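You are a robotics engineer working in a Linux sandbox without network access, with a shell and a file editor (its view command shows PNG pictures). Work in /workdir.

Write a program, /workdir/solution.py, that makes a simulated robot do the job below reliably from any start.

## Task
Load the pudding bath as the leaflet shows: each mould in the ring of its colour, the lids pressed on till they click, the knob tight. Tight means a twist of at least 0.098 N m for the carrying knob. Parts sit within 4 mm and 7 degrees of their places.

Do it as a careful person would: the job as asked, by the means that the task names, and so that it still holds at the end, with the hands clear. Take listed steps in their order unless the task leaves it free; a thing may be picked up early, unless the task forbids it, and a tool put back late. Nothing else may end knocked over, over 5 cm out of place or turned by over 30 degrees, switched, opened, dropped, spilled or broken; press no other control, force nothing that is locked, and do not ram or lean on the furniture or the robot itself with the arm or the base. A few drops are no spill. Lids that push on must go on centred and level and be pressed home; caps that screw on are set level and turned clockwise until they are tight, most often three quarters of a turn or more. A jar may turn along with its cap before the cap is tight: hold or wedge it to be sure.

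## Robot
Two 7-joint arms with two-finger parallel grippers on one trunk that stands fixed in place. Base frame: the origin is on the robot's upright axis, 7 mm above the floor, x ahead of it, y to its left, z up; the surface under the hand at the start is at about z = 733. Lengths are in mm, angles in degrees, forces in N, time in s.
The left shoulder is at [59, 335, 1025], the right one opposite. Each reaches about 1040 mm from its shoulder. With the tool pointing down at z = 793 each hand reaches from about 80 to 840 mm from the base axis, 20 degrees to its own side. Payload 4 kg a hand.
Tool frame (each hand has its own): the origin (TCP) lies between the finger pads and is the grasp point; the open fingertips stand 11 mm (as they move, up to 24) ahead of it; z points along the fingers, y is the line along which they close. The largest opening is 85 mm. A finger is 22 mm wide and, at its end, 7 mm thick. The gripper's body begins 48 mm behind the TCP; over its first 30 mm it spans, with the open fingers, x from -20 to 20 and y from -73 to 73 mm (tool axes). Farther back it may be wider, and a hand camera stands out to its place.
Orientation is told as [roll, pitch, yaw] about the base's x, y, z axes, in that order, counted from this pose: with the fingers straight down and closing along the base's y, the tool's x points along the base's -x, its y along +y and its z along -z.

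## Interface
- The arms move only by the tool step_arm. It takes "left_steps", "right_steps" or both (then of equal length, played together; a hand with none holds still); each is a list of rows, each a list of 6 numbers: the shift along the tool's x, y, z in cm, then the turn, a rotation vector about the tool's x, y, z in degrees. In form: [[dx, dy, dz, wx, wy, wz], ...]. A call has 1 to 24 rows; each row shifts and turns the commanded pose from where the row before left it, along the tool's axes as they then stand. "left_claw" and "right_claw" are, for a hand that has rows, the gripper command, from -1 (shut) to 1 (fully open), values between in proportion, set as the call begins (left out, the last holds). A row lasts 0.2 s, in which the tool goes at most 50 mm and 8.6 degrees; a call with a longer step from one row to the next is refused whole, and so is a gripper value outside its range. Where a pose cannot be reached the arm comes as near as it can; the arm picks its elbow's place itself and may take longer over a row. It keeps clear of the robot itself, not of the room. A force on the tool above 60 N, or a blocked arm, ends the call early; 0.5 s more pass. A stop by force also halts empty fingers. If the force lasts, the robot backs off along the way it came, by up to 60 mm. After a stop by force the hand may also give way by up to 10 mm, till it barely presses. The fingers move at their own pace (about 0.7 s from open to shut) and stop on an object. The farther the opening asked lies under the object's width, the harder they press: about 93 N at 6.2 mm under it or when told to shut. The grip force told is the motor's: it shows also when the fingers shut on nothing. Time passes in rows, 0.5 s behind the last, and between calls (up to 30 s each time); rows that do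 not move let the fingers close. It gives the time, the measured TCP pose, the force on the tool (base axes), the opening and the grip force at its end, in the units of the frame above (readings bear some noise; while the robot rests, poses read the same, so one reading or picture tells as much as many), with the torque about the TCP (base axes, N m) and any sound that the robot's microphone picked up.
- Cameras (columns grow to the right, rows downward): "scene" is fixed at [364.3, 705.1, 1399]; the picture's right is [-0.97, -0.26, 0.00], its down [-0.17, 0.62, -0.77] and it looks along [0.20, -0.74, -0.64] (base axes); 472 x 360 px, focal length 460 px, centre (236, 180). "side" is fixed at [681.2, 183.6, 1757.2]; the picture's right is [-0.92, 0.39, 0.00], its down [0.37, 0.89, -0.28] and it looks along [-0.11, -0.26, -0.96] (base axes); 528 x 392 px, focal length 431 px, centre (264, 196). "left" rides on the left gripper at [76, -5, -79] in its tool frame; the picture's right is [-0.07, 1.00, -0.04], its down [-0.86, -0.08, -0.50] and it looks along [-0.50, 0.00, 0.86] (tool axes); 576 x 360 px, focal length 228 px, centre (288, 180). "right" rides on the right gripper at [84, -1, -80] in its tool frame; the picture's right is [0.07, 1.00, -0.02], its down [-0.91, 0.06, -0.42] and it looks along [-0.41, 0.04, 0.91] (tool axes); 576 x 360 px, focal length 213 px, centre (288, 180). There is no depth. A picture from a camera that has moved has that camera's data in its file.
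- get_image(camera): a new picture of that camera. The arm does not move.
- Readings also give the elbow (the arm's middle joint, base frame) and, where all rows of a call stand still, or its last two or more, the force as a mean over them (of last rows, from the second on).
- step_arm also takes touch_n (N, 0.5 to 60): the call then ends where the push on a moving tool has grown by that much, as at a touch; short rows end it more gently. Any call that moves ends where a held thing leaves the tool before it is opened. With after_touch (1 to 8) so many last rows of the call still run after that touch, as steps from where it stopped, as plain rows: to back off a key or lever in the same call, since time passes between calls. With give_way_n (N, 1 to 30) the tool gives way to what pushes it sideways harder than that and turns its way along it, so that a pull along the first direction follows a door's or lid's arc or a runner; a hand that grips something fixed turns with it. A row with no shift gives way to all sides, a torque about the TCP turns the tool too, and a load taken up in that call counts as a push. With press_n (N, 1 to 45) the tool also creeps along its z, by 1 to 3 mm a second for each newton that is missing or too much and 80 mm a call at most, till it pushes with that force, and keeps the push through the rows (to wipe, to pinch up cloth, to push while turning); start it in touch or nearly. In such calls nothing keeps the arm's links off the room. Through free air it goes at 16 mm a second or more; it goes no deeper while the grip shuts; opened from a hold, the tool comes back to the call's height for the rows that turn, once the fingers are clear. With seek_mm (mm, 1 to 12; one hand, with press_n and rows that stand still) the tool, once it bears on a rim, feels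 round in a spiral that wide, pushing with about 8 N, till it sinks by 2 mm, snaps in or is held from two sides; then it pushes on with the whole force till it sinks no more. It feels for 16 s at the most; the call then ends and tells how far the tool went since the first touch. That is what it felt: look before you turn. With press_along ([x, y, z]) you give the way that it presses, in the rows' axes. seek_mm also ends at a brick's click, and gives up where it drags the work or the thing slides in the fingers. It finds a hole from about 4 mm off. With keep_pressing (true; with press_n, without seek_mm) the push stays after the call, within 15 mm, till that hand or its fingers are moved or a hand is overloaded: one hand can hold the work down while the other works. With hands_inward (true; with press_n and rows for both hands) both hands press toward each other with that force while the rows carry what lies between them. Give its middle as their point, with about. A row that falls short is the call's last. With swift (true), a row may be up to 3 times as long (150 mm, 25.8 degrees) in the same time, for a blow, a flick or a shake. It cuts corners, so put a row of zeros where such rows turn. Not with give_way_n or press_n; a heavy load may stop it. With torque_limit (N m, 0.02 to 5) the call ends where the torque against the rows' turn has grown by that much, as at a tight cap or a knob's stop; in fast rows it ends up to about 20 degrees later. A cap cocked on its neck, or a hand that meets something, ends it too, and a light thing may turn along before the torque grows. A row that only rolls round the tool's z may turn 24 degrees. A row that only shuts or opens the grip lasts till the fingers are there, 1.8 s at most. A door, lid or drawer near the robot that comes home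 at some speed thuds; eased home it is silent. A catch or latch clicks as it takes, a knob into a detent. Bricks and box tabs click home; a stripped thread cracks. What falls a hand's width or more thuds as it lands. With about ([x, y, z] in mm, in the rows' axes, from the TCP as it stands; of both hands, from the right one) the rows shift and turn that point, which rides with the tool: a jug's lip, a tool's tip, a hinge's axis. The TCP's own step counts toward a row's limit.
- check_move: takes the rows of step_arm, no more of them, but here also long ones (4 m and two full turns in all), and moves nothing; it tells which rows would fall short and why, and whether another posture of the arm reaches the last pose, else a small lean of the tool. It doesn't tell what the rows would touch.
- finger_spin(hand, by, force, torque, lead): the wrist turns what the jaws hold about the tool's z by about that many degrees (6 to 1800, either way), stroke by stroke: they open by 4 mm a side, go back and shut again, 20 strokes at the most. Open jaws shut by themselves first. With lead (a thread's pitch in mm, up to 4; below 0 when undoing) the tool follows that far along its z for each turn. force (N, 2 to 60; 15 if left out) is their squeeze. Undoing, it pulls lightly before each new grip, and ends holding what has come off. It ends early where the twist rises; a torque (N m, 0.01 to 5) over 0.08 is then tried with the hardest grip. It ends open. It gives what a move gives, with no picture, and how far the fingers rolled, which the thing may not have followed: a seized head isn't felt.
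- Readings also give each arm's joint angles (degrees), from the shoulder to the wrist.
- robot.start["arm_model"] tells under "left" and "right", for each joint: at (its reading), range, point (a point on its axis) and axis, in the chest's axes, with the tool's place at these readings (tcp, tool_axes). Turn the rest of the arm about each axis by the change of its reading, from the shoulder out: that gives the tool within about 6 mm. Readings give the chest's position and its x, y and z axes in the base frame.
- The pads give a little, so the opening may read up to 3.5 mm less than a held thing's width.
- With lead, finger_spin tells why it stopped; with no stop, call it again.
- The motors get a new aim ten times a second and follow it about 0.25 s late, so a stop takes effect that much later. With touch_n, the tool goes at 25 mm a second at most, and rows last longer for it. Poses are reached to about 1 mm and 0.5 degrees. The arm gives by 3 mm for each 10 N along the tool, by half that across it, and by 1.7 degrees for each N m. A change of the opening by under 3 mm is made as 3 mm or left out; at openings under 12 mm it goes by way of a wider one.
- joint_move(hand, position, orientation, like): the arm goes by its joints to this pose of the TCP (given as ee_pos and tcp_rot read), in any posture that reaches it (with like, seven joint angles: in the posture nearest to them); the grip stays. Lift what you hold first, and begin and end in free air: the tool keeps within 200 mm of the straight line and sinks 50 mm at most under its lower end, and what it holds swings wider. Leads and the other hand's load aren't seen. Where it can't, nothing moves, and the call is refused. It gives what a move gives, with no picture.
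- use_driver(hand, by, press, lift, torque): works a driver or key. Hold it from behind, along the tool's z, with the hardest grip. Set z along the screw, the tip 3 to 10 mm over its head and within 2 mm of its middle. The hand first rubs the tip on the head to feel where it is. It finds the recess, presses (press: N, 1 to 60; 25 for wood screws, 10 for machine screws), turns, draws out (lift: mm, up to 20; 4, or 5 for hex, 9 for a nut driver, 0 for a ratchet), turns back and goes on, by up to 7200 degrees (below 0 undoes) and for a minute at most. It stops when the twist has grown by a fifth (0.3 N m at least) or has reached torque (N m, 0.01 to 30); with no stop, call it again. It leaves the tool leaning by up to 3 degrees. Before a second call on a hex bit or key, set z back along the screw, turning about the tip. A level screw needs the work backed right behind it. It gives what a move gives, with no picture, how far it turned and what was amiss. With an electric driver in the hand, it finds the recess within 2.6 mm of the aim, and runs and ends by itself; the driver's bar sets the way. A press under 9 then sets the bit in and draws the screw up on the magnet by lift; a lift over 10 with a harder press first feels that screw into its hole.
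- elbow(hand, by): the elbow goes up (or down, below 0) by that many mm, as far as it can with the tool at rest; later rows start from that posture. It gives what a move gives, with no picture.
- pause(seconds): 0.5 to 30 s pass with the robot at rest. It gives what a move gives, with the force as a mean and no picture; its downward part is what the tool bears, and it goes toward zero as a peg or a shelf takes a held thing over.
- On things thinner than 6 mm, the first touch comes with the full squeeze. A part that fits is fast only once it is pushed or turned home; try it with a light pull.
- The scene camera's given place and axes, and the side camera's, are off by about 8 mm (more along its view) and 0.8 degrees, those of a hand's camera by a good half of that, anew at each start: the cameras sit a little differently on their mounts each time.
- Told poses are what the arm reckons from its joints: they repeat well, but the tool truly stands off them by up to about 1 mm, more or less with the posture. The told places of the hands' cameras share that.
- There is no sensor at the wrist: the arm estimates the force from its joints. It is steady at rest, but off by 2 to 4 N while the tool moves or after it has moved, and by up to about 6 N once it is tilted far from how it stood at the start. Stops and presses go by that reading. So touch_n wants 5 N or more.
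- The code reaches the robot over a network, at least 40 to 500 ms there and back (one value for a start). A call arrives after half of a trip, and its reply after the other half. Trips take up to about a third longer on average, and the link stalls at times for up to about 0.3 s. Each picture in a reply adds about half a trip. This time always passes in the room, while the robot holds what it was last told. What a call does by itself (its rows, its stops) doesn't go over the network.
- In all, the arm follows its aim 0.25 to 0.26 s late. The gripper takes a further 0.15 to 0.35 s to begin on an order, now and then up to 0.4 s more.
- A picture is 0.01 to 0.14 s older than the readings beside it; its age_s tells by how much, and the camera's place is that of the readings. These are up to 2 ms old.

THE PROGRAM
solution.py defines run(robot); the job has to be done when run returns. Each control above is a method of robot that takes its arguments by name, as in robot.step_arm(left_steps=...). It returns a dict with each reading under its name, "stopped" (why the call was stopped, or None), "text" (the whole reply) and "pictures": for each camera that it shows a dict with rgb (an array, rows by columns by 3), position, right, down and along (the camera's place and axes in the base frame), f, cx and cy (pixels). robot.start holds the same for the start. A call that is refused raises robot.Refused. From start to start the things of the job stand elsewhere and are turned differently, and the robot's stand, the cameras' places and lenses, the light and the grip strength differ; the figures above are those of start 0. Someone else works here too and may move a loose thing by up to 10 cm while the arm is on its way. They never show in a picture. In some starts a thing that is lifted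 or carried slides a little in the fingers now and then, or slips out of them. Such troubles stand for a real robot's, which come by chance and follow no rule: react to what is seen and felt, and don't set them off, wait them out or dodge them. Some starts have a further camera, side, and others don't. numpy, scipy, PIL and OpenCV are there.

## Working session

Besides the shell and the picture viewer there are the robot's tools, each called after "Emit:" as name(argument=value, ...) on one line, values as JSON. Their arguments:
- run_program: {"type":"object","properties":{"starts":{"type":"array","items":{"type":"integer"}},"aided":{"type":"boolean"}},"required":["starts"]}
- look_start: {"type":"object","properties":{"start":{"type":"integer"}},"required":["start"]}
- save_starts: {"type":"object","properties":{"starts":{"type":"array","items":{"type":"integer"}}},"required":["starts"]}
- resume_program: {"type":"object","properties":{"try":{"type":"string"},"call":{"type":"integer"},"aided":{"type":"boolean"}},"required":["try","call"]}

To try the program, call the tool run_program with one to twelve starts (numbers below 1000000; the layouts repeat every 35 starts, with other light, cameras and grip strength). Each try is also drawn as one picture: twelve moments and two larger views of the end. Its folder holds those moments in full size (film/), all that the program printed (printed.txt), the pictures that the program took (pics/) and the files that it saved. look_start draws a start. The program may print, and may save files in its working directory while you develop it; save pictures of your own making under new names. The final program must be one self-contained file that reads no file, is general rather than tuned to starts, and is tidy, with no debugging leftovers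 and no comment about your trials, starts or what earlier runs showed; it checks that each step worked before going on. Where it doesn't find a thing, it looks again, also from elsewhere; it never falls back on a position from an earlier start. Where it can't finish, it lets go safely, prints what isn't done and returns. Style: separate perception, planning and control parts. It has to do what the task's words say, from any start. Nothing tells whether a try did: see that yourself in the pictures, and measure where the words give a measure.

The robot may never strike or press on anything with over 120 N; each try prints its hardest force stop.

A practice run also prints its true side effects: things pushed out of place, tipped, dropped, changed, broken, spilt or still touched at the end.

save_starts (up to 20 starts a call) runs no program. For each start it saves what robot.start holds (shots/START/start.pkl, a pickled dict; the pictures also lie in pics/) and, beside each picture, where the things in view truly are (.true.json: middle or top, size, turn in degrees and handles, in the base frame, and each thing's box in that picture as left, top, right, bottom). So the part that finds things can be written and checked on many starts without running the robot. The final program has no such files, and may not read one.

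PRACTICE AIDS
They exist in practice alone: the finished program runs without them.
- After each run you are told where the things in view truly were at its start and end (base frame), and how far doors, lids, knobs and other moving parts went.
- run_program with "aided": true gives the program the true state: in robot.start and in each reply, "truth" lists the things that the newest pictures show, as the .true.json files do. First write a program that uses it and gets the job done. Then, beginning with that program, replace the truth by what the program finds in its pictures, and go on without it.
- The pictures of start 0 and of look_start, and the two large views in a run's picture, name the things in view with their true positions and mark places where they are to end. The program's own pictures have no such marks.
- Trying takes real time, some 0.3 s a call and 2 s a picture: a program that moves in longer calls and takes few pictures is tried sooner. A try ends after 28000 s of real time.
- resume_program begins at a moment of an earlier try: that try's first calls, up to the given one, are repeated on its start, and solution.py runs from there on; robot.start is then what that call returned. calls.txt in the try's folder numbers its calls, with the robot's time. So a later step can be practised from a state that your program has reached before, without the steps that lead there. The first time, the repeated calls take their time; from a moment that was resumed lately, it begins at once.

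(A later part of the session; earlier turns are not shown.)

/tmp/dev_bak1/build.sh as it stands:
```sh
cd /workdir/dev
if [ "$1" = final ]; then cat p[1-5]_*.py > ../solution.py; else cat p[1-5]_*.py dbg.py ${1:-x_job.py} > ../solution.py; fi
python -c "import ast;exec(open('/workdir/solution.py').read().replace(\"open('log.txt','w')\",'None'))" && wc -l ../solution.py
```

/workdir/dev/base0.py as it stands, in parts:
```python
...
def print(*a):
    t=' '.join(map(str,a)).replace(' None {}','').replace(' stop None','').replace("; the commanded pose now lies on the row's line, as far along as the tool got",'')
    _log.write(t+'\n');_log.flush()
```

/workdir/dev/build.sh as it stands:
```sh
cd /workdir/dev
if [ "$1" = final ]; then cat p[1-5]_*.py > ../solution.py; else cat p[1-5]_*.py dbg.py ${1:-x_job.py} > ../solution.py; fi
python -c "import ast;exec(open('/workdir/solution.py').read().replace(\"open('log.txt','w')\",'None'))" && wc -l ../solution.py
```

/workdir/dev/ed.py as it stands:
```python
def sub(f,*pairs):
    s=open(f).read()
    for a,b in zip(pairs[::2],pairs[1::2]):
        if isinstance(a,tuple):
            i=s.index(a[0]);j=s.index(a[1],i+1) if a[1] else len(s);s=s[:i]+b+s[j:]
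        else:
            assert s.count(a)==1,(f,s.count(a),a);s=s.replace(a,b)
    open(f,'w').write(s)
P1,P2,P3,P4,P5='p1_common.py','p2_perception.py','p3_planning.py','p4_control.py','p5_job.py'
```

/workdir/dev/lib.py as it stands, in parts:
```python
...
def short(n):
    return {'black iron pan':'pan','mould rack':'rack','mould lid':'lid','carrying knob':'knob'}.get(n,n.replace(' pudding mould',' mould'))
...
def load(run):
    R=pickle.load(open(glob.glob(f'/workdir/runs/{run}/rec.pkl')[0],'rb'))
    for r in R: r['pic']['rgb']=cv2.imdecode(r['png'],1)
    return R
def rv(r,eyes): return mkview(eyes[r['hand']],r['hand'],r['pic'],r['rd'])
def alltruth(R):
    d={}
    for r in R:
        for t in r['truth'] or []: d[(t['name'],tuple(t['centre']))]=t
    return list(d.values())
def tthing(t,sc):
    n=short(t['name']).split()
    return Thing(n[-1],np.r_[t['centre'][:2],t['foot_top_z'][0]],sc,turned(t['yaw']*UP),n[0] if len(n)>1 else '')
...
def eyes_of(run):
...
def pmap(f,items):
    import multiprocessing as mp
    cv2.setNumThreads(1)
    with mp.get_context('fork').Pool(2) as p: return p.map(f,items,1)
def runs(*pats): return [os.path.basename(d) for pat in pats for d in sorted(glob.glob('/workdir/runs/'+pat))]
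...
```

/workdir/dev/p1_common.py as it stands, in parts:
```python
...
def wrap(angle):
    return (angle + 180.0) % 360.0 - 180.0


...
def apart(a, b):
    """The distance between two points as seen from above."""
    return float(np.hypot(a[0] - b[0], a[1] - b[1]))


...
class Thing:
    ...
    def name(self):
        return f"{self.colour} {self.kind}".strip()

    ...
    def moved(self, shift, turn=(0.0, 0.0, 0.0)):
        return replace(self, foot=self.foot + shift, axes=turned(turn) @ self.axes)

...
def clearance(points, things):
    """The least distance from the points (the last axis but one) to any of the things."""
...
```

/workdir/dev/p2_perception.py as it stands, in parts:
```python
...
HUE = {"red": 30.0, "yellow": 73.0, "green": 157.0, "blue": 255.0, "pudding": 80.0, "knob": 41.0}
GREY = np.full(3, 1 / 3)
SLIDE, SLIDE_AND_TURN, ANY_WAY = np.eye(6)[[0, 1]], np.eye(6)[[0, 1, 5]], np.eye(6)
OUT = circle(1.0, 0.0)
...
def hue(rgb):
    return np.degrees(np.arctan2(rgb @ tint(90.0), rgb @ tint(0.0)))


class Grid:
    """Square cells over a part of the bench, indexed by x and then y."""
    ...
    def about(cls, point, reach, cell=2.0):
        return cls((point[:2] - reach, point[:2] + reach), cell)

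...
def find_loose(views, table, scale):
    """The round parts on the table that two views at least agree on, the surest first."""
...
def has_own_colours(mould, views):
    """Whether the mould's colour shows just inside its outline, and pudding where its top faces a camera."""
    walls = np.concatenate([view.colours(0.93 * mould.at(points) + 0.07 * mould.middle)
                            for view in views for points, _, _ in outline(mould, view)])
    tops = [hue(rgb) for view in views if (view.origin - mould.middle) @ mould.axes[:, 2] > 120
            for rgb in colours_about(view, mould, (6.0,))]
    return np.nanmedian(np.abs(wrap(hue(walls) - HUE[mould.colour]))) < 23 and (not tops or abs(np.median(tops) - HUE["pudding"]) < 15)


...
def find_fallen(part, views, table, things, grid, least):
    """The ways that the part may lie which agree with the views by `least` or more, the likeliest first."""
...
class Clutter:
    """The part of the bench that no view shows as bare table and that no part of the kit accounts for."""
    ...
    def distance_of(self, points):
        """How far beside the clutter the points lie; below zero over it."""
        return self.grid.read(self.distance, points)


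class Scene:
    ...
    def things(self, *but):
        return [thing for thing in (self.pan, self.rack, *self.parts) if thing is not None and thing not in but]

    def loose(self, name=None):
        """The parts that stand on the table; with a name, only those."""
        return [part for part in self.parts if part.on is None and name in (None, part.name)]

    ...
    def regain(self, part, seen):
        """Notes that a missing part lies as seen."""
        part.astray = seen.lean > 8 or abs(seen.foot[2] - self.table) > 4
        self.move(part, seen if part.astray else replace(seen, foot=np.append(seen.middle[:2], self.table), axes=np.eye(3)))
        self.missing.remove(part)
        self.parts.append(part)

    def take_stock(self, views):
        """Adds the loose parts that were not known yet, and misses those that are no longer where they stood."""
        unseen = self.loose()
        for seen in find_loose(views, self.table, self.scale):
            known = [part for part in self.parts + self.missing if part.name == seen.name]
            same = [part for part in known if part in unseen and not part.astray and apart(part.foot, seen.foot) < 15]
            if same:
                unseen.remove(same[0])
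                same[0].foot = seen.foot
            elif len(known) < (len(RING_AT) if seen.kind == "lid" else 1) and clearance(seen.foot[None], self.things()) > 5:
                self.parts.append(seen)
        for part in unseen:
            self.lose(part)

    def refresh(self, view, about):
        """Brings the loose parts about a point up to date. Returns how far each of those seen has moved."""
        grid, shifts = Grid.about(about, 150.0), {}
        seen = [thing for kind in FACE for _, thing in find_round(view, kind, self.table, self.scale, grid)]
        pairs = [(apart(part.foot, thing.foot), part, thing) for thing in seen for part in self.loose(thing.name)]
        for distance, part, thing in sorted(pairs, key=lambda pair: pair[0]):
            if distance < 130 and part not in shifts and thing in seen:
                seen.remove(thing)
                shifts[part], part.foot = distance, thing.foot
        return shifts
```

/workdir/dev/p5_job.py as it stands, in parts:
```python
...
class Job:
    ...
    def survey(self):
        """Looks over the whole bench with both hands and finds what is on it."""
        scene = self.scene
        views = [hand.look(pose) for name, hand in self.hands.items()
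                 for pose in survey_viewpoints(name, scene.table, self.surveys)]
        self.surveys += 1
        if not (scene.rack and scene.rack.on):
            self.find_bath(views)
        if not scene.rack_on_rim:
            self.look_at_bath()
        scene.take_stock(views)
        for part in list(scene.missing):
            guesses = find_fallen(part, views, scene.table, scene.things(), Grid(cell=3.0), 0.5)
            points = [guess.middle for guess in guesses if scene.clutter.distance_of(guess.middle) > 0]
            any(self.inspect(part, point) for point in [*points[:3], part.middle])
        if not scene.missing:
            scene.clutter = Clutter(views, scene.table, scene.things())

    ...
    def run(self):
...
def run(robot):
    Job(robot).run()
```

```bash
cd /workdir/dev && cat ed.py && sed -n 1,22p p2_perception.py && cat > e.py <<'EOF'
from ed import *
sub(P2,'''GREY = np.full(3, 1 / 3)
''','''WALL_HUES = {"red": (7, 55), "yellow": (55, 96), "green": (100, 180), "blue": (230, 280)}  # as they blend with the pudding
GREY = np.full(3, 1 / 3)
''',
'''    return np.nanmedian(np.abs(wrap(hue(walls) - HUE[mould.colour]))) < 23 and (not tops or abs(np.median(tops) - HUE["pudding"]) < 15)
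''','''    low, high = WALL_HUES[mould.colour]
    painted = np.nanmedian(np.abs(wrap(hue(walls) - (low + high) / 2))) < (high - low) / 2
    return painted and (not tops or abs(np.median(tops) - HUE["pudding"]) < 16)
''',
'''    def take_stock(self, views):
        """Adds the loose parts that were not known yet, and misses those that are no longer where they stood."""
        unseen = self.loose()
        for seen in find_loose(views, self.table, self.scale):
''','''    def take_stock(self, standing):
        """Adds the parts seen standing that were not known yet, and misses those that are no longer where they stood."""
        unseen = self.loose()
        for seen in standing:
''',
'''    def refresh(self, view, about):
''','''    def claim(self, standing):
        """Takes a part that is seen standing free for the missing one of its name."""
        for seen in standing:
            part = next((part for part in self.missing if part.name == seen.name), None)
            if part and self.clutter.distance_of(seen.foot) > 0 and clearance(seen.foot[None], self.things()) > 5:
                self.regain(part, seen)

    def refresh(self, view, about):
''')
sub(P5,'''        scene.take_stock(views)
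''','''        standing = find_loose(views, scene.table, scene.scale)
        scene.take_stock(standing)
''','''        if not scene.missing:
            scene.clutter''','''        scene.claim(standing)
        if not scene.missing:
            scene.clutter''')
EOF
python e.py && grep -n "take_stock\|find_loose" *.py | grep -v "^t[0-9]\|^e.py" ; cat x_drop2.py | tail -60; cat dbg.py | head -70
```

```text
def sub(f,*pairs):
    s=open(f).read()
    for a,b in zip(pairs[::2],pairs[1::2]):
        if isinstance(a,tuple):
            i=s.index(a[0]);j=s.index(a[1],i+1) if a[1] else len(s);s=s[:i]+b+s[j:]
        else:
            assert s.count(a)==1,(f,s.count(a),a);s=s.replace(a,b)
    open(f,'w').write(s)
P1,P2,P3,P4,P5='p1_common.py','p2_perception.py','p3_planning.py','p4_control.py','p5_job.py'
# ======================================================================================
# Perception
# ======================================================================================

HUE = {"red": 30.0, "yellow": 73.0, "green": 157.0, "blue": 255.0, "pudding": 80.0, "knob": 41.0}
GREY = np.full(3, 1 / 3)
SLIDE, SLIDE_AND_TURN, ANY_WAY = np.eye(6)[[0, 1]], np.eye(6)[[0, 1, 5]], np.eye(6)
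OUT = circle(1.0, 0.0)
ROUND = np.cross(UP, OUT)
# The mixes of red, green and blue that best tell the pudding from the rim of each mould.
PUDDING = {"red": (-0.3, 1.0, -0.2), "yellow": (-0.9, 0.0, 0.4), "green": (1.1, -0.3, -0.3), "blue": (0.7, 0.4, -0.7)}
# The round face by which each loose part is known from above: (radius, height).
FACE = {"mould": (23.5, MOULD_TOP - 2), "lid": (LID_RADIUS, LID_DECK), "knob": (KNOB_RADIUS - 1, KNOB_TOP)}


def tint(angle):
    """Weights that tell how far a colour departs from grey toward the hue at this angle."""
    return toward(angle)[:2] @ np.array([[0.866, -0.866, 0.0], [0.5, 0.5, -1.0]])


def likeness(rgb, name):
    """How strongly and purely colours show the named hue."""
p2_perception.py:498:def find_loose(views, table, scale):
p2_perception.py:680:    def take_stock(self, standing):
p5_job.py:102:        standing = find_loose(views, scene.table, scene.scale)
p5_job.py:103:        scene.take_stock(standing)
for _n in ['survey','seat_rack','seat_mould','close_mould','set_knob','tighten_knob','square_rack','nudge','approach','inspect','stand_up']: _wrap(Job,_n,tag=True)
for _n in ['set_down']: _wrap(Hand,_n,lambda r,*a:f'{r:.1f}',tag=True)
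def _tt(t,sc):
    n=_short(t['name']).split();return Thing(n[-1],np.r_[t['centre'][:2],sc.table],sc.scale,colour=n[0] if len(n)>1 else '')
_rf=Scene.refresh
def _refresh(s,v,about):
    r=_rf(s,v,about)
    for p in s.loose():
        t=TRUE(p)
        if p not in r and apart(p.foot,about)<1 and t and apart(t['centre'],about)<10 and t['tilt']<5:
            LOG('!! MISS',p.name,len(_REC)-1);r[p]=0.;p.foot=_tt(t,s).foot
    return r
Scene.refresh=_refresh
_wrap(None,'measure',lambda r,t,*a:CMP(r) if r else '!! NONE '+CMP(t))
_wrap(Job,'survey',lambda r,s:''.join('\n      '+CMP(t) for t in s.scene.things()))
_wrap(Job,'approach',lambda r,s,p,g:f'{r[0]} {CMP(p)}')
_wrap(None,'measure_held',lambda r,l,*a:CMP(l)+' SEEN '+(CMP(r).split('yaw',1)[1] if r else '!! NONE'))
_wrap(Hand,'look_down_on',tag=True)
_wrap(None,'calibrate',lambda r,e,*a:f'{CMP(r)} s {r.scale:.4f} {e.offset.round(2)}')
_wrap(Scene,'refresh',lambda r,*a:{p.name:round(d,1) for p,d in r.items()})
_wrap(None,'find_fallen',lambda r,*a:[CMP(t) for t in r[:3]])
_wrap(None,'plan_righting',lambda r,s,p:f'!! RIGHT {p.name} {p.lean:.0f} {r.hand[0]} h{r.pick.heading:.0f} t{r.pick.tilt:.0f} > h{r.place.heading:.0f} t{r.place.tilt:.0f} c{r.cost:.0f}')
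_wrap(None,'sits',lambda r,t,*a:('' if r else '!! NOSIT ')+CMP(t))
_wrap(Arm,'untwist',lambda r,a:'!! UNTWIST '+str(a._reading('joint angles').round()))
_run=run
def run(robot):
    t0=_time.process_time()
    try:_run(robot)
    except Exception as e:
        LOG(_tb.format_exc());print('EXC',repr(e),_ST['n'])
    finally:
        _finish();print('calls',_ST['n'],'pics',len(_REC),'cpu',round(_time.process_time()-t0))
SEED=0;RACKP=.5
_pick=Job.pick;_D={}
def _p(job,part,goals):
    hand,plan,goal=r=_pick(job,part,goals);sc=job.scene
    if not _D:
        _D['rng']=rng=np.random.default_rng(int(abs(job.link.robot.start['left_ee_pos'][0])*10)+SEED)
        _D['when']={int(rng.integers(1,5)),int(rng.integers(5,9)),9}|({0} if rng.random()<RACKP else set());_D['n']=0
    rng=_D['rng'];k=sum(isinstance(p.on,Thing) for p in sc.things())
    if k in _D['when'] and goal.on:
        _D['when'].remove(k)
        if part.kind=='rack':
            pose=grasp_pose(part,plan.pick_heading,plan.tilt);pose=pose.shifted((goal.foot-part.foot)*rng.uniform(.5,1)+50*UP)
        elif rng.random()<.35:
            p=goal.foot+(part.foot-goal.foot)/apart(part.foot,goal.foot)*rng.uniform(15,70);p[2]=sc.table+120
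            pose=Pose(p,plan.place_heading,plan.tilt)
        else:
            p=part.foot+(goal.foot-part.foot)*.2;p[2]=sc.table+(105 if part.kind=='mould' else 85)
            pose=hand.pose._replace(tcp=p)
            for t in (rng.uniform(30,45),-30):
                if bends_well(hand.hand,pose._replace(tilt=plan.tilt+t)): pose=pose._replace(tilt=min(plan.tilt+t,55));break
        pts=np.concatenate([hand_points(hand.gap),(underside(part)-hand.tcp)@hand.axes])
        pose=drawn_in(hand.hand,pose.at_height(max(pose.tcp[2],passing_height(sc,[pose,pose],pts,part))))
        hand.go(pose);LOG('!! DROP',part.name);hand.set_gap(hand.gap+14)
    return r
Job.pick=_p

# ---------------------------------------------------------------- DEV ONLY
import pickle as _pk, traceback as _tb, time as _time
_log=open('log.txt','w'); _REC=[]; _ST={'truth':{}, 'tag':'', 'n':0, 't':0,'last':[]}
def LOG(*a):
    _log.write(' '.join(str(np.round(x,1).tolist()) if isinstance(x,np.ndarray) else (f'{x:.2f}' if isinstance(x,float) else str(x)) for x in a)+'\n');_log.flush()
def _short(n):
    return {'black iron pan':'pan','mould rack':'rack','mould lid':'lid','carrying knob':'knob'}.get(n,n.replace(' pudding mould',' mould'))
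def TRUE(th):
    c=[t for t in _ST['last'] if _short(t['name'])==th.name]
    return min(c,key=lambda t:apart(t['centre'],th.foot)) if c else None
def CMP(th):
    t=TRUE(th); s=f"{th.name} {np.round(th.foot,1).tolist()} yaw {th.yaw:.1f} lean {th.lean:.1f}"
    if t: s+=f" | err {np.round(th.foot-np.r_[t['centre'][:2],t['foot_top_z'][0]],1).tolist()} tyaw {t['yaw']:.0f} ttilt {t['tilt']}"
    return s
_call=Link.call
def _c(self,name,**a):
    r=_call(self,name,**a);_ST['n']+=1;_ST['t']=r.get('t',_ST['t'])
    extra=[x[:110] for x in r['text'].split('\n') if x and not x.startswith(('left_','right_','chest','t:')) and 'joints allow' not in x and 'pics/' not in x and '.png' not in x]
    if name=='get_image':
        h=a['camera'];p=r['pictures'][h];_ST['last']=r.get('truth') or []
        _REC.append(dict(n=_ST['n'],hand=h,pic={k:v for k,v in p.items() if k!='rgb'},png=cv2.imencode('.png',p['rgb'])[1],tag=_ST['tag'],truth=r.get('truth'),
            rd={k:v for k,v in self.readings.items() if k.startswith(('left_','right_'))}))
        LOG(f"   #{_ST['n']} pic {len(_REC)-1} {h}",[x for x in extra if 'heard' in x] or '')
    else:
        h='left' if 'left_steps' in a or a.get('hand')=='left' else 'right'
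        o={k:v for k,v in a.items() if 'steps' not in k and 'claw' not in k and k!='press_along'}
        P=Arm(self,h).pose
        LOG(f"   #{_ST['n']} t{r['t']:.0f} {h[0]} x{len(a.get(h+'_steps',[]))}",P.tcp,f"h{P.heading:.1f} t{P.tilt:.1f} F",r[h+'_ft_force'],'Mz',r[h+'_moment'][2],'gap',r[h+'_finger_gap'],r[h+'_grasp_force'],o or '',extra or '')
    return r
Link.call=_c
def _wrap(owner,name,show=None,tag=False):
    f=getattr(owner,name) if owner else globals()[name]
    def g(*a,**k):
        if tag:
            old=_ST['tag'];_ST['tag']=(old+'/' if old else '')+name+''.join(':'+(x.name if isinstance(x,Thing) else x) for x in a[1:] if isinstance(x,(Thing,str)))
            LOG('>>',_ST['tag'])
        try: r=f(*a,**k)
        except Trouble as e:
            if not getattr(e,'_l',0): LOG('!! TROUBLE',name,e);e._l=1
            raise
        finally:
            if tag:_ST['tag']=old
        if show: LOG('  =',name,show(r,*a))
        return r
    if owner: setattr(owner,name,g)
    else: globals()[name]=g
def _finish():
    _pk.dump(_REC,open('rec.pkl','wb'))
```

```bash
cd /workdir/dev && cat > t37.py <<'EOF'
from lib import *
seen={}
for r in runs('0[23]*','04[0-3]*'):
    if os.path.exists(f'/workdir/runs/{r}/rec.pkl'): seen[r.split('start')[1]]=r
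def one(run):
    try:
        R=load(run);eyes,s=eyes_of(run)
    except Exception as e: return []
    R=R[:16];tr=alltruth(R);vs=[rv(r,eyes) for r in R];out=[];T=eyes['left'].table
    th=[tthing(t,s) for t in tr if short(t['name']).split()[-1] in ('pan','rack','mould','lid','knob')]
    if len(th)!=11: return []
    cl=Clutter(vs,T,th)
    for x in find_loose(vs,T,s):
        if not any(x.name==t.name and apart(x.foot,t.foot)<15 for t in th):
            out.append(('false',run,x.name,x.foot.round(),float(cl.distance_of(x.foot)),float(clearance(x.foot[None],th))))
    k=int(run.split('start')[1]);lids=[t for t in th if t.kind=='lid'];ms=[t for t in th if t.kind=='mould' and t.colour!='green']
    for p in [t for t in th if t.name in('green mould','knob')]+[lids[k%4],ms[k%3]]:
        f=find_fallen(p.moved([20,30,10]),vs,T,[t for t in th if t is not p],Grid.about(p.foot,70.),0.5)
        out.append(('find',run,p.name,bool(f) and apart(f[0].middle,p.middle)<15,round(f[0].lean) if f else None))
    return out
res=sum(pmap(one,list(seen.values())),[])
from collections import Counter
print(Counter((r[2],bool(r[3])) for r in res if r[0]=='find'))
for r in res:
    if r[0]=='false' and r[4]>0 and r[5]>5 or r[0]=='find' and not r[3]: print(r)
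print(Counter(r[2] for r in res if r[0]=='false'))
EOF
time timeout 3000 python t37.py
```

```text
Still running in the background as job /tmp/bash_jobs.1000/2ab9d2c7db8e (pid 12719).
```

```bash
J=/tmp/bash_jobs.1000/2ab9d2c7db8e; for i in $(seq 1 110); do [ -f $J/rc ] && break; sleep 5; done; ls $J; cat $J/stdout $J/stderr | tail -40
```

```text
pid
rc
stderr
stdout
waiter
Counter({('green mould', True): 68, ('knob', True): 68, ('lid', True): 68, ('yellow mould', True): 24, ('red mould', True): 24, ('blue mould', True): 20})
Counter({'knob': 1, 'lid': 1})

real	11m48.777s
user	22m49.467s
sys	0m7.438s
```

```bash
cd /workdir/dev && python t35.py | grep -E "True|False" ; sh build.sh x_drop2.py; cat ev.py | head -30
```

```text
0.8395220549005922 [375.4  90.6 748.1] 4.219810691546309 True
0.8614637725608131 [377.3  92.4 746.1] 1.021581502592076 True
2040 ../solution.py
from lib import *
for run in runs(*sys.argv[1:]):
    R=pickle.load(open(f'/workdir/runs/{run}/rec.pkl','rb'));tr=R[-1]['truth'] or [];d={short(t['name']):t for t in tr}
    L=open(f'/workdir/runs/{run}/log.txt').read().split('\n');o=[]
    for i,l in enumerate(L):
        if l.startswith('   #'): n=l.split()[0]
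        if '!!' in l: o.append(n+' '+re.sub(r'.*!! (TROUBLE \w+ )?','',l)[:60])
        if m:=re.search(r"heard: ([^']*)",l):
            if m[1]!='snap': o.append(n+' '+m[0])
        if m:=re.search(r'measure_held (.*?) \[.*?err (\[.*?\]) tyaw \S+ ttilt (\d+) SEEN.*lean (\S+) . err (\[.*?\])',l):
            if np.linalg.norm(eval(m[2]))>2.8 or int(m[3])>1 or np.linalg.norm(eval(m[5]))>3: o.append(f'{n} SLID {m[1]} {m[2]} t{m[3]} seen t{m[4]} {m[5]}'.replace(', ',','))
        if 'refresh' in l and (b:={k:v for k,v in eval(l[l.index('{'):]).items() if v>20}): o.append(f'{n} MOVED {b}')
    print(run,' | '.join(o))
```

Emit:
run_program(starts=[61,64,65,66,67,68,69,90], aided=true)

```text
start 61: the program ran to its end; ended at 1685 s after 842 calls; force stops 0; side effects: none; picture: runs/048_start61/film.png
truly, at the start (base frame, mm): black iron pan middle [662.0, 33.0, 766.0], turned -90.0 degrees; mould rack middle [774.0, 49.0, 795.0], turned -87.0 degrees; red pudding mould middle [569.0, -19.0, 772.0], turned 138.0 degrees; yellow pudding mould middle [428.0, -76.0, 772.0], turned -133.0 degrees; green pudding mould middle [382.0, 105.0, 772.0], turned 48.0 degrees; blue pudding mould middle [563.0, 73.0, 772.0], turned 50.0 degrees; mould lid middle [860.0, -197.0, 759.0], turned 114.0 degrees; mould lid middle [468.0, 9.0, 759.0], turned 6.0 degrees; mould lid middle [511.0, -238.0, 759.0], turned 12.0 degrees; mould lid middle [754.0, -234.0, 759.0], turned -26.0 degrees; carrying knob middle [445.0, 208.0, 760.0], turned -167.0 degrees; lime pick middle [575.0, -369.0, 781.0], turned -41.0 degrees; lime pick middle [615.0, -324.0, 781.0], turned -41.0 degrees; lime pick middle [652.0, -282.0, 781.0], turned -41.0 degrees; tasting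 spoon middle [653.0, -360.0, 794.0], turned -41.0 degrees; tasting spoon middle [616.0, -402.0, 794.0], turned -41.0 degrees
truly, at the end (base frame, mm): black iron pan middle [662.0, 33.0, 766.0], turned -90.0 degrees; mould rack middle [661.0, 34.0, 801.0], turned -91.0 degrees; red pudding mould middle [661.0, 152.0, 785.0], turned 151.0 degrees; yellow pudding mould middle [661.0, 84.0, 785.0], turned -130.0 degrees; green pudding mould middle [660.0, -16.0, 785.0], turned 46.0 degrees; blue pudding mould middle [661.0, -86.0, 785.0], turned 51.0 degrees; mould lid middle [660.0, -16.0, 817.0], turned 121.0 degrees; mould lid middle [661.0, 152.0, 817.0], turned 27.0 degrees; mould lid middle [661.0, -86.0, 817.0], turned 14.0 degrees; mould lid middle [661.0, 84.0, 817.0], turned -42.0 degrees; carrying knob middle [661.0, 34.0, 852.0], turned 135.0 degrees; lime pick middle [575.0, -369.0, 781.0], turned -41.0 degrees; tasting spoon middle [616.0, -402.0, 794.0], turned -41.0 degrees; orange pudding pot middle [549.0, -534.0, 770.0], turned -34.0 degrees; lime pick middle [615.0, -324.0, 781.0], turned -41.0 degrees; tasting spoon middle [653.0, -360.0, 794.0], turned -41.0 degrees
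Mishap: the rack slipped out of the fingers.
Mishap: the yellow mould slipped out of the fingers.
Mishap: the lid slipped out of the fingers.
Mishap: the knob slipped out of the fingers.
The pudding bath is loaded.
calls 842 pics 167 cpu 196

start 64: the program ran to its end; ended at 1480 s after 798 calls; force stops 0; side effects: none; picture: runs/048_start64/film.png
truly, at the start (base frame, mm): black iron pan middle [674.0, 23.0, 765.0], turned -81.0 degrees; mould rack middle [800.0, 11.0, 792.0], turned -91.0 degrees; red pudding mould middle [573.0, -124.0, 770.0], turned 69.0 degrees; yellow pudding mould middle [545.0, 128.0, 770.0], turned 107.0 degrees; green pudding mould middle [444.0, -267.0, 770.0], turned 46.0 degrees; blue pudding mould middle [488.0, 171.0, 770.0], turned -92.0 degrees; mould lid middle [565.0, 251.0, 759.0], turned 110.0 degrees; mould lid middle [735.0, -197.0, 759.0], turned -91.0 degrees; mould lid middle [527.0, -257.0, 759.0], turned 176.0 degrees; mould lid middle [628.0, -289.0, 759.0], turned 9.0 degrees; carrying knob middle [461.0, 0.0, 759.0], turned -4.0 degrees; lime pick middle [575.0, -372.0, 779.0], turned -94.0 degrees; tasting spoon middle [573.0, -423.0, 792.0], turned -94.0 degrees; lime pick middle [629.0, -376.0, 779.0], turned -94.0 degrees; tasting spoon middle [627.0, -426.0, 792.0], turned -94.0 degrees; lime pick middle [683.0, -379.0, 779.0], turned -94.0 degrees
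truly, at the end (base frame, mm): black iron pan middle [674.0, 23.0, 765.0], turned -81.0 degrees; mould rack middle [675.0, 22.0, 798.0], turned -82.0 degrees; red pudding mould middle [659.0, 133.0, 782.0], turned 170.0 degrees; yellow pudding mould middle [667.0, 70.0, 782.0], turned 103.0 degrees; green pudding mould middle [681.0, -24.0, 782.0], turned 93.0 degrees; blue pudding mould middle [690.0, -87.0, 782.0], turned -92.0 degrees; mould lid middle [659.0, 133.0, 812.0], turned 102.0 degrees; mould lid middle [730.0, -146.0, 776.0], turned -117.0 degrees; mould lid middle [667.0, 70.0, 812.0], turned -130.0 degrees; mould lid middle [681.0, -24.0, 812.0], turned 46.0 degrees; carrying knob middle [461.0, 0.0, 759.0], turned -4.0 degrees; tasting spoon middle [573.0, -423.0, 792.0], turned -94.0 degrees; lime pick middle [575.0, -372.0, 779.0], turned -94.0 degrees; orange pudding pot middle [529.0, -524.0, 771.0], turned -152.0 degrees; tasting spoon middle [627.0, -426.0, 792.0], turned -94.0 degrees; lime pick middle [629.0, -376.0, 779.0], turned -94.0 degrees
Mishap: the red mould slipped out of the fingers.
Mishap: the lid slipped out of the fingers.
Mishap: no hand can get at the fallen lid.
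Mishap: no lid is to be seen.
Mishap: no lid is to be seen.
Mishap: no lid is to be seen.
Mishap: no lid is to be seen.
Mishap: no hand can get at the fallen lid.
Mishap: no lid is to be seen.
Mishap: no hand can get at the fallen lid.
Mishap: no lid is to be seen.
Not done: lid onto the blue mould; knob onto the post; knob tight; rack square in the pan.
calls 798 pics 291 cpu 316

start 65: the program ran to its end; ended at 1493 s after 751 calls; force stops 0; side effects: none; picture: runs/048_start65/film.png
truly, at the start (base frame, mm): black iron pan middle [639.0, 10.0, 758.0], turned -93.0 degrees; mould rack middle [751.0, 26.0, 787.0], turned -88.0 degrees; red pudding mould middle [341.0, -68.0, 763.0], turned 176.0 degrees; yellow pudding mould middle [377.0, 51.0, 763.0], turned 67.0 degrees; green pudding mould middle [530.0, 197.0, 763.0], turned -61.0 degrees; blue pudding mould middle [664.0, 251.0, 763.0], turned 74.0 degrees; mould lid middle [715.0, -213.0, 751.0], turned 62.0 degrees; mould lid middle [498.0, 109.0, 751.0], turned -162.0 degrees; mould lid middle [462.0, -167.0, 751.0], turned 117.0 degrees; mould lid middle [556.0, -264.0, 751.0], turned -73.0 degrees; carrying knob middle [550.0, 40.0, 752.0], turned 100.0 degrees; lime pick middle [579.0, -375.0, 772.0], turned -88.0 degrees; tasting spoon middle [579.0, -429.0, 785.0], turned -88.0 degrees; lime pick middle [632.0, -375.0, 772.0], turned -88.0 degrees; tasting spoon middle [635.0, -427.0, 785.0], turned -88.0 degrees; lime pick middle [688.0, -373.0, 772.0], turned -88.0 degrees
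truly, at the end (base frame, mm): black iron pan middle [639.0, 10.0, 758.0], turned -93.0 degrees; mould rack middle [638.0, 9.0, 792.0], turned -94.0 degrees; red pudding mould middle [645.0, 126.0, 776.0], turned -154.0 degrees; yellow pudding mould middle [642.0, 58.0, 776.0], turned 62.0 degrees; green pudding mould middle [636.0, -40.0, 776.0], turned -85.0 degrees; blue pudding mould middle [632.0, -108.0, 776.0], turned 19.0 degrees; mould lid middle [642.0, 58.0, 808.0], turned 86.0 degrees; mould lid middle [645.0, 126.0, 808.0], turned -164.0 degrees; mould lid middle [636.0, -40.0, 808.0], turned 124.0 degrees; mould lid middle [632.0, -108.0, 808.0], turned -62.0 degrees; carrying knob middle [638.0, 9.0, 842.0], turned 172.0 degrees; orange pudding pot middle [452.0, -490.0, 763.0], turned -75.0 degrees; tasting spoon middle [579.0, -429.0, 785.0], turned -88.0 degrees; lime pick middle [579.0, -375.0, 772.0], turned -88.0 degrees; lime pick middle [632.0, -375.0, 772.0], turned -88.0 degrees; tasting spoon middle [635.0, -427.0, 785.0], turned -88.0 degrees
Mishap: the rack slipped out of the fingers.
Mishap: the blue mould slipped out of the fingers.
Mishap: the lid slipped out of the fingers.
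Mishap: the knob slipped out of the fingers.
The pudding bath is loaded.
calls 751 pics 162 cpu 199

start 66: the program ran to its end; ended at 1836 s after 878 calls; force stops 0; side effects: none; picture: runs/048_start66/film.png
truly, at the start (base frame, mm): black iron pan middle [611.0, -20.0, 750.0], turned -69.0 degrees; mould rack middle [747.0, 13.0, 777.0], turned 97.0 degrees; red pudding mould middle [642.0, 221.0, 754.0], turned 16.0 degrees; yellow pudding mould middle [504.0, -77.0, 754.0], turned -134.0 degrees; green pudding mould middle [435.0, -146.0, 754.0], turned 76.0 degrees; blue pudding mould middle [445.0, 19.0, 754.0], turned -179.0 degrees; mould lid middle [371.0, 86.0, 743.0], turned -44.0 degrees; mould lid middle [450.0, 181.0, 743.0], turned 72.0 degrees; mould lid middle [571.0, -322.0, 743.0], turned 14.0 degrees; mould lid middle [721.0, -255.0, 743.0], turned -163.0 degrees; carrying knob middle [650.0, -338.0, 744.0], turned 144.0 degrees; lime pick middle [590.0, -429.0, 765.0], turned -71.0 degrees; lime pick middle [642.0, -413.0, 765.0], turned -71.0 degrees; tasting spoon middle [605.0, -481.0, 778.0], turned -71.0 degrees; tasting spoon middle [659.0, -463.0, 778.0], turned -71.0 degrees; lime pick middle [695.0, -395.0, 765.0], turned -71.0 degrees
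truly, at the end (base frame, mm): black iron pan middle [611.0, -20.0, 750.0], turned -69.0 degrees; mould rack middle [610.0, -19.0, 782.0], turned -70.0 degrees; red pudding mould middle [571.0, 88.0, 767.0], turned 0.0 degrees; yellow pudding mould middle [592.0, 27.0, 767.0], turned -126.0 degrees; green pudding mould middle [625.0, -64.0, 767.0], turned 111.0 degrees; blue pudding mould middle [649.0, -124.0, 767.0], turned -154.0 degrees; mould lid middle [592.0, 27.0, 797.0], turned -48.0 degrees; mould lid middle [571.0, 88.0, 797.0], turned 66.0 degrees; mould lid middle [649.0, -124.0, 797.0], turned 24.0 degrees; mould lid middle [625.0, -64.0, 797.0], turned -165.0 degrees; carrying knob middle [642.0, -14.0, 778.0], turned 130.0 degrees; lime pick middle [590.0, -429.0, 765.0], turned -71.0 degrees; tasting spoon middle [605.0, -481.0, 778.0], turned -71.0 degrees; lime pick middle [642.0, -413.0, 765.0], turned -71.0 degrees; orange pudding pot middle [550.0, -586.0, 756.0], turned -68.0 degrees; tasting spoon middle [659.0, -463.0, 778.0], turned -71.0 degrees
Mishap: the rack slipped out of the fingers.
Mishap: the blue mould slipped out of the fingers.
Mishap: the lid slipped out of the fingers.
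Mishap: the knob slipped out of the fingers.
Mishap: the knob does not sit on the rack.
Mishap: the fingers met something over the knob.
Mishap: the fingers met something over the knob.
Mishap: the fingers did not get hold of the knob.
Mishap: no hand can get at the fallen knob.
Mishap: the fingers met something over the knob.
Mishap: no hand can get at the fallen knob.
Not done: knob onto the post; knob tight; rack square in the pan.
calls 878 pics 299 cpu 505

start 67: the program ran to its end; ended at 1363 s after 652 calls; force stops 0; side effects: none; picture: runs/048_start67/film.png
truly, at the start (base frame, mm): black iron pan middle [595.0, 131.0, 755.0], turned -79.0 degrees; mould rack middle [727.0, 142.0, 781.0], turned -93.0 degrees; red pudding mould middle [413.0, 241.0, 759.0], turned -70.0 degrees; yellow pudding mould middle [390.0, 46.0, 759.0], turned 106.0 degrees; green pudding mould middle [478.0, -84.0, 759.0], turned -82.0 degrees; blue pudding mould middle [499.0, 23.0, 759.0], turned -63.0 degrees; mould lid middle [414.0, -45.0, 748.0], turned 153.0 degrees; mould lid middle [411.0, 316.0, 748.0], turned 106.0 degrees; mould lid middle [730.0, -151.0, 748.0], turned 11.0 degrees; mould lid middle [593.0, -148.0, 748.0], turned 76.0 degrees; carrying knob middle [475.0, 126.0, 749.0], turned 98.0 degrees; lime pick middle [542.0, -237.0, 769.0], turned -112.0 degrees; tasting spoon middle [522.0, -286.0, 781.0], turned -112.0 degrees; lime pick middle [592.0, -257.0, 769.0], turned -112.0 degrees; tasting spoon middle [572.0, -306.0, 781.0], turned -112.0 degrees; lime pick middle [641.0, -277.0, 769.0], turned -112.0 degrees
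truly, at the end (base frame, mm): black iron pan middle [595.0, 131.0, 755.0], turned -81.0 degrees; mould rack middle [595.0, 132.0, 787.0], turned -82.0 degrees; red pudding mould middle [577.0, 240.0, 771.0], turned -74.0 degrees; yellow pudding mould middle [588.0, 178.0, 771.0], turned 107.0 degrees; green pudding mould middle [602.0, 86.0, 771.0], turned -79.0 degrees; blue pudding mould middle [611.0, 23.0, 771.0], turned -64.0 degrees; mould lid middle [588.0, 178.0, 801.0], turned 154.0 degrees; mould lid middle [577.0, 240.0, 801.0], turned 102.0 degrees; mould lid middle [611.0, 23.0, 801.0], turned 42.0 degrees; mould lid middle [602.0, 86.0, 801.0], turned 80.0 degrees; carrying knob middle [595.0, 132.0, 833.0], turned -158.0 degrees; orange pudding pot middle [473.0, -464.0, 762.0], turned -54.0 degrees; tasting spoon middle [522.0, -286.0, 781.0], turned -112.0 degrees; pink pudding pot middle [496.0, -528.0, 762.0], turned -103.0 degrees; lime pick middle [542.0, -237.0, 769.0], turned -112.0 degrees; tasting spoon middle [621.0, -327.0, 781.0], turned -112.0 degrees
Mishap: the yellow mould slipped out of the fingers.
Mishap: the lid slipped out of the fingers.
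Mishap: the knob slipped out of the fingers.
The pudding bath is loaded.
calls 652 pics 149 cpu 185

start 68: the program ran to its end; ended at 1581 s after 704 calls; force stops 0; side effects: none; picture: runs/048_start68/film.png
truly, at the start (base frame, mm): black iron pan middle [606.0, 82.0, 757.0], turned -97.0 degrees; mould rack middle [729.0, 68.0, 787.0], turned -88.0 degrees; red pudding mould middle [716.0, 272.0, 763.0], turned 33.0 degrees; yellow pudding mould middle [329.0, 17.0, 763.0], turned 151.0 degrees; green pudding mould middle [383.0, 119.0, 763.0], turned -43.0 degrees; blue pudding mould middle [435.0, 45.0, 763.0], turned 0.0 degrees; mould lid middle [517.0, 201.0, 750.0], turned -174.0 degrees; mould lid middle [548.0, 359.0, 750.0], turned -168.0 degrees; mould lid middle [875.0, -203.0, 750.0], turned -60.0 degrees; mould lid middle [628.0, -150.0, 750.0], turned -22.0 degrees; carrying knob middle [749.0, -168.0, 751.0], turned -76.0 degrees; lime pick middle [510.0, -275.0, 771.0], turned -76.0 degrees; lime pick middle [563.0, -262.0, 771.0], turned -76.0 degrees; lime pick middle [616.0, -249.0, 771.0], turned -76.0 degrees; tasting spoon middle [523.0, -324.0, 783.0], turned -76.0 degrees; tasting spoon middle [576.0, -311.0, 783.0], turned -76.0 degrees
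truly, at the end (base frame, mm): black iron pan middle [606.0, 82.0, 757.0], turned -97.0 degrees; mould rack middle [605.0, 82.0, 793.0], turned -97.0 degrees; red pudding mould middle [619.0, 201.0, 776.0], turned -22.0 degrees; yellow pudding mould middle [612.0, 134.0, 776.0], turned 151.0 degrees; green pudding mould middle [599.0, 32.0, 776.0], turned -53.0 degrees; blue pudding mould middle [592.0, -37.0, 776.0], turned -5.0 degrees; mould lid middle [619.0, 201.0, 808.0], turned -169.0 degrees; mould lid middle [612.0, 134.0, 808.0], turned 142.0 degrees; mould lid middle [592.0, -37.0, 808.0], turned -60.0 degrees; mould lid middle [599.0, 32.0, 808.0], turned -34.0 degrees; carrying knob middle [605.0, 82.0, 844.0], turned 138.0 degrees; orange pudding pot middle [493.0, -450.0, 762.0], turned -42.0 degrees; lime pick middle [510.0, -275.0, 771.0], turned -76.0 degrees; lime pick middle [563.0, -262.0, 771.0], turned -76.0 degrees; spoon caddy middle [569.0, -284.0, 747.0], turned -76.0 degrees; pink pudding pot middle [518.0, -603.0, 762.0], turned -70.0 degrees
Mishap: the blue mould slipped out of the fingers.
Mishap: the lid slipped out of the fingers.
Mishap: the knob slipped out of the fingers.
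The pudding bath is loaded.
calls 704 pics 145 cpu 177

start 69: the program ran to its end; ended at 1301 s after 671 calls; force stops 0; side effects: none; picture: runs/048_start69/film.png
truly, at the start (base frame, mm): black iron pan middle [661.0, -3.0, 761.0], turned 89.0 degrees; mould rack middle [775.0, 87.0, 789.0], turned -88.0 degrees; red pudding mould middle [441.0, -185.0, 766.0], turned 26.0 degrees; yellow pudding mould middle [476.0, 39.0, 766.0], turned -85.0 degrees; green pudding mould middle [626.0, 218.0, 766.0], turned 115.0 degrees; blue pudding mould middle [656.0, 330.0, 766.0], turned -130.0 degrees; mould lid middle [808.0, -266.0, 754.0], turned 64.0 degrees; mould lid middle [418.0, 316.0, 754.0], turned 84.0 degrees; mould lid middle [522.0, -32.0, 754.0], turned 85.0 degrees; mould lid middle [567.0, -163.0, 754.0], turned 11.0 degrees; carrying knob middle [547.0, 91.0, 755.0], turned 85.0 degrees; lime pick middle [565.0, -301.0, 775.0], turned -79.0 degrees; lime pick middle [618.0, -290.0, 775.0], turned -78.0 degrees; tasting spoon middle [576.0, -350.0, 787.0], turned -79.0 degrees; tasting spoon middle [629.0, -340.0, 787.0], turned -79.0 degrees; lime pick middle [672.0, -279.0, 775.0], turned -79.0 degrees
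truly, at the end (base frame, mm): black iron pan middle [661.0, -3.0, 761.0], turned 89.0 degrees; mould rack middle [661.0, -3.0, 795.0], turned -92.0 degrees; red pudding mould middle [663.0, 114.0, 779.0], turned 55.0 degrees; yellow pudding mould middle [663.0, 47.0, 779.0], turned -91.0 degrees; green pudding mould middle [660.0, -53.0, 779.0], turned 82.0 degrees; mould lid middle [660.0, -53.0, 810.0], turned 89.0 degrees; mould lid middle [659.0, -119.0, 810.0], turned 56.0 degrees; mould lid middle [663.0, 114.0, 810.0], turned 104.0 degrees; mould lid middle [663.0, 47.0, 810.0], turned -17.0 degrees; carrying knob middle [661.0, -3.0, 845.0], turned 159.0 degrees; orange pudding pot middle [534.0, -450.0, 765.0], turned -93.0 degrees; tasting spoon middle [576.0, -350.0, 787.0], turned -79.0 degrees; lime pick middle [565.0, -301.0, 775.0], turned -79.0 degrees; tasting spoon middle [629.0, -340.0, 787.0], turned -79.0 degrees; pink pudding pot middle [554.0, -570.0, 765.0], turned -76.0 degrees; spoon caddy middle [623.0, -312.0, 751.0], turned -79.0 degrees
Mishap: the rack slipped out of the fingers.
Mishap: the blue mould slipped out of the fingers.
Mishap: the lid slipped out of the fingers.
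Mishap: the knob slipped out of the fingers.
The pudding bath is loaded.
calls 671 pics 167 cpu 182

start 90: the program ran to its end; ended at 1800 s after 819 calls; force stops 0; side effects: none; picture: runs/048_start90/film.png
truly, at the start (base frame, mm): black iron pan middle [624.0, 18.0, 758.0], turned -88.0 degrees; mould rack middle [739.0, 4.0, 785.0], turned -87.0 degrees; red pudding mould middle [616.0, -199.0, 763.0], turned 66.0 degrees; yellow pudding mould middle [496.0, -169.0, 763.0], turned -118.0 degrees; green pudding mould middle [447.0, 196.0, 763.0], turned 129.0 degrees; blue pudding mould middle [508.0, -82.0, 763.0], turned -122.0 degrees; mould lid middle [710.0, 358.0, 751.0], turned 175.0 degrees; mould lid middle [673.0, 255.0, 751.0], turned 105.0 degrees; mould lid middle [749.0, -279.0, 751.0], turned 160.0 degrees; mould lid middle [468.0, 78.0, 751.0], turned 32.0 degrees; carrying knob middle [461.0, -324.0, 752.0], turned 158.0 degrees; lime pick middle [547.0, -354.0, 773.0], turned -55.0 degrees; lime pick middle [592.0, -324.0, 773.0], turned -55.0 degrees; tasting spoon middle [577.0, -399.0, 786.0], turned -55.0 degrees; lime pick middle [638.0, -291.0, 773.0], turned -55.0 degrees; tasting spoon middle [623.0, -367.0, 786.0], turned -55.0 degrees
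truly, at the end (base frame, mm): black iron pan middle [624.0, 18.0, 758.0], turned -88.0 degrees; mould rack middle [623.0, 19.0, 791.0], turned -88.0 degrees; red pudding mould middle [619.0, 134.0, 775.0], turned 56.0 degrees; yellow pudding mould middle [622.0, 67.0, 775.0], turned -92.0 degrees; green pudding mould middle [623.0, -30.0, 775.0], turned 77.0 degrees; blue pudding mould middle [627.0, -96.0, 775.0], turned -110.0 degrees; mould lid middle [627.0, -96.0, 806.0], turned 137.0 degrees; mould lid middle [619.0, 134.0, 806.0], turned 95.0 degrees; mould lid middle [623.0, -30.0, 806.0], turned 148.0 degrees; mould lid middle [622.0, 67.0, 806.0], turned 18.0 degrees; carrying knob middle [623.0, 19.0, 840.0], turned 174.0 degrees; lime pick middle [547.0, -354.0, 773.0], turned -55.0 degrees; tasting spoon middle [577.0, -399.0, 786.0], turned -55.0 degrees; orange pudding pot middle [514.0, -531.0, 766.0], turned -35.0 degrees; lime pick middle [592.0, -324.0, 773.0], turned -55.0 degrees; tasting spoon middle [623.0, -367.0, 786.0], turned -55.0 degrees
Mishap: the green mould slipped out of the fingers.
Mishap: the lid slipped out of the fingers.
Mishap: the knob slipped out of the fingers.
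The pudding bath is loaded.
calls 819 pics 153 cpu 217
```

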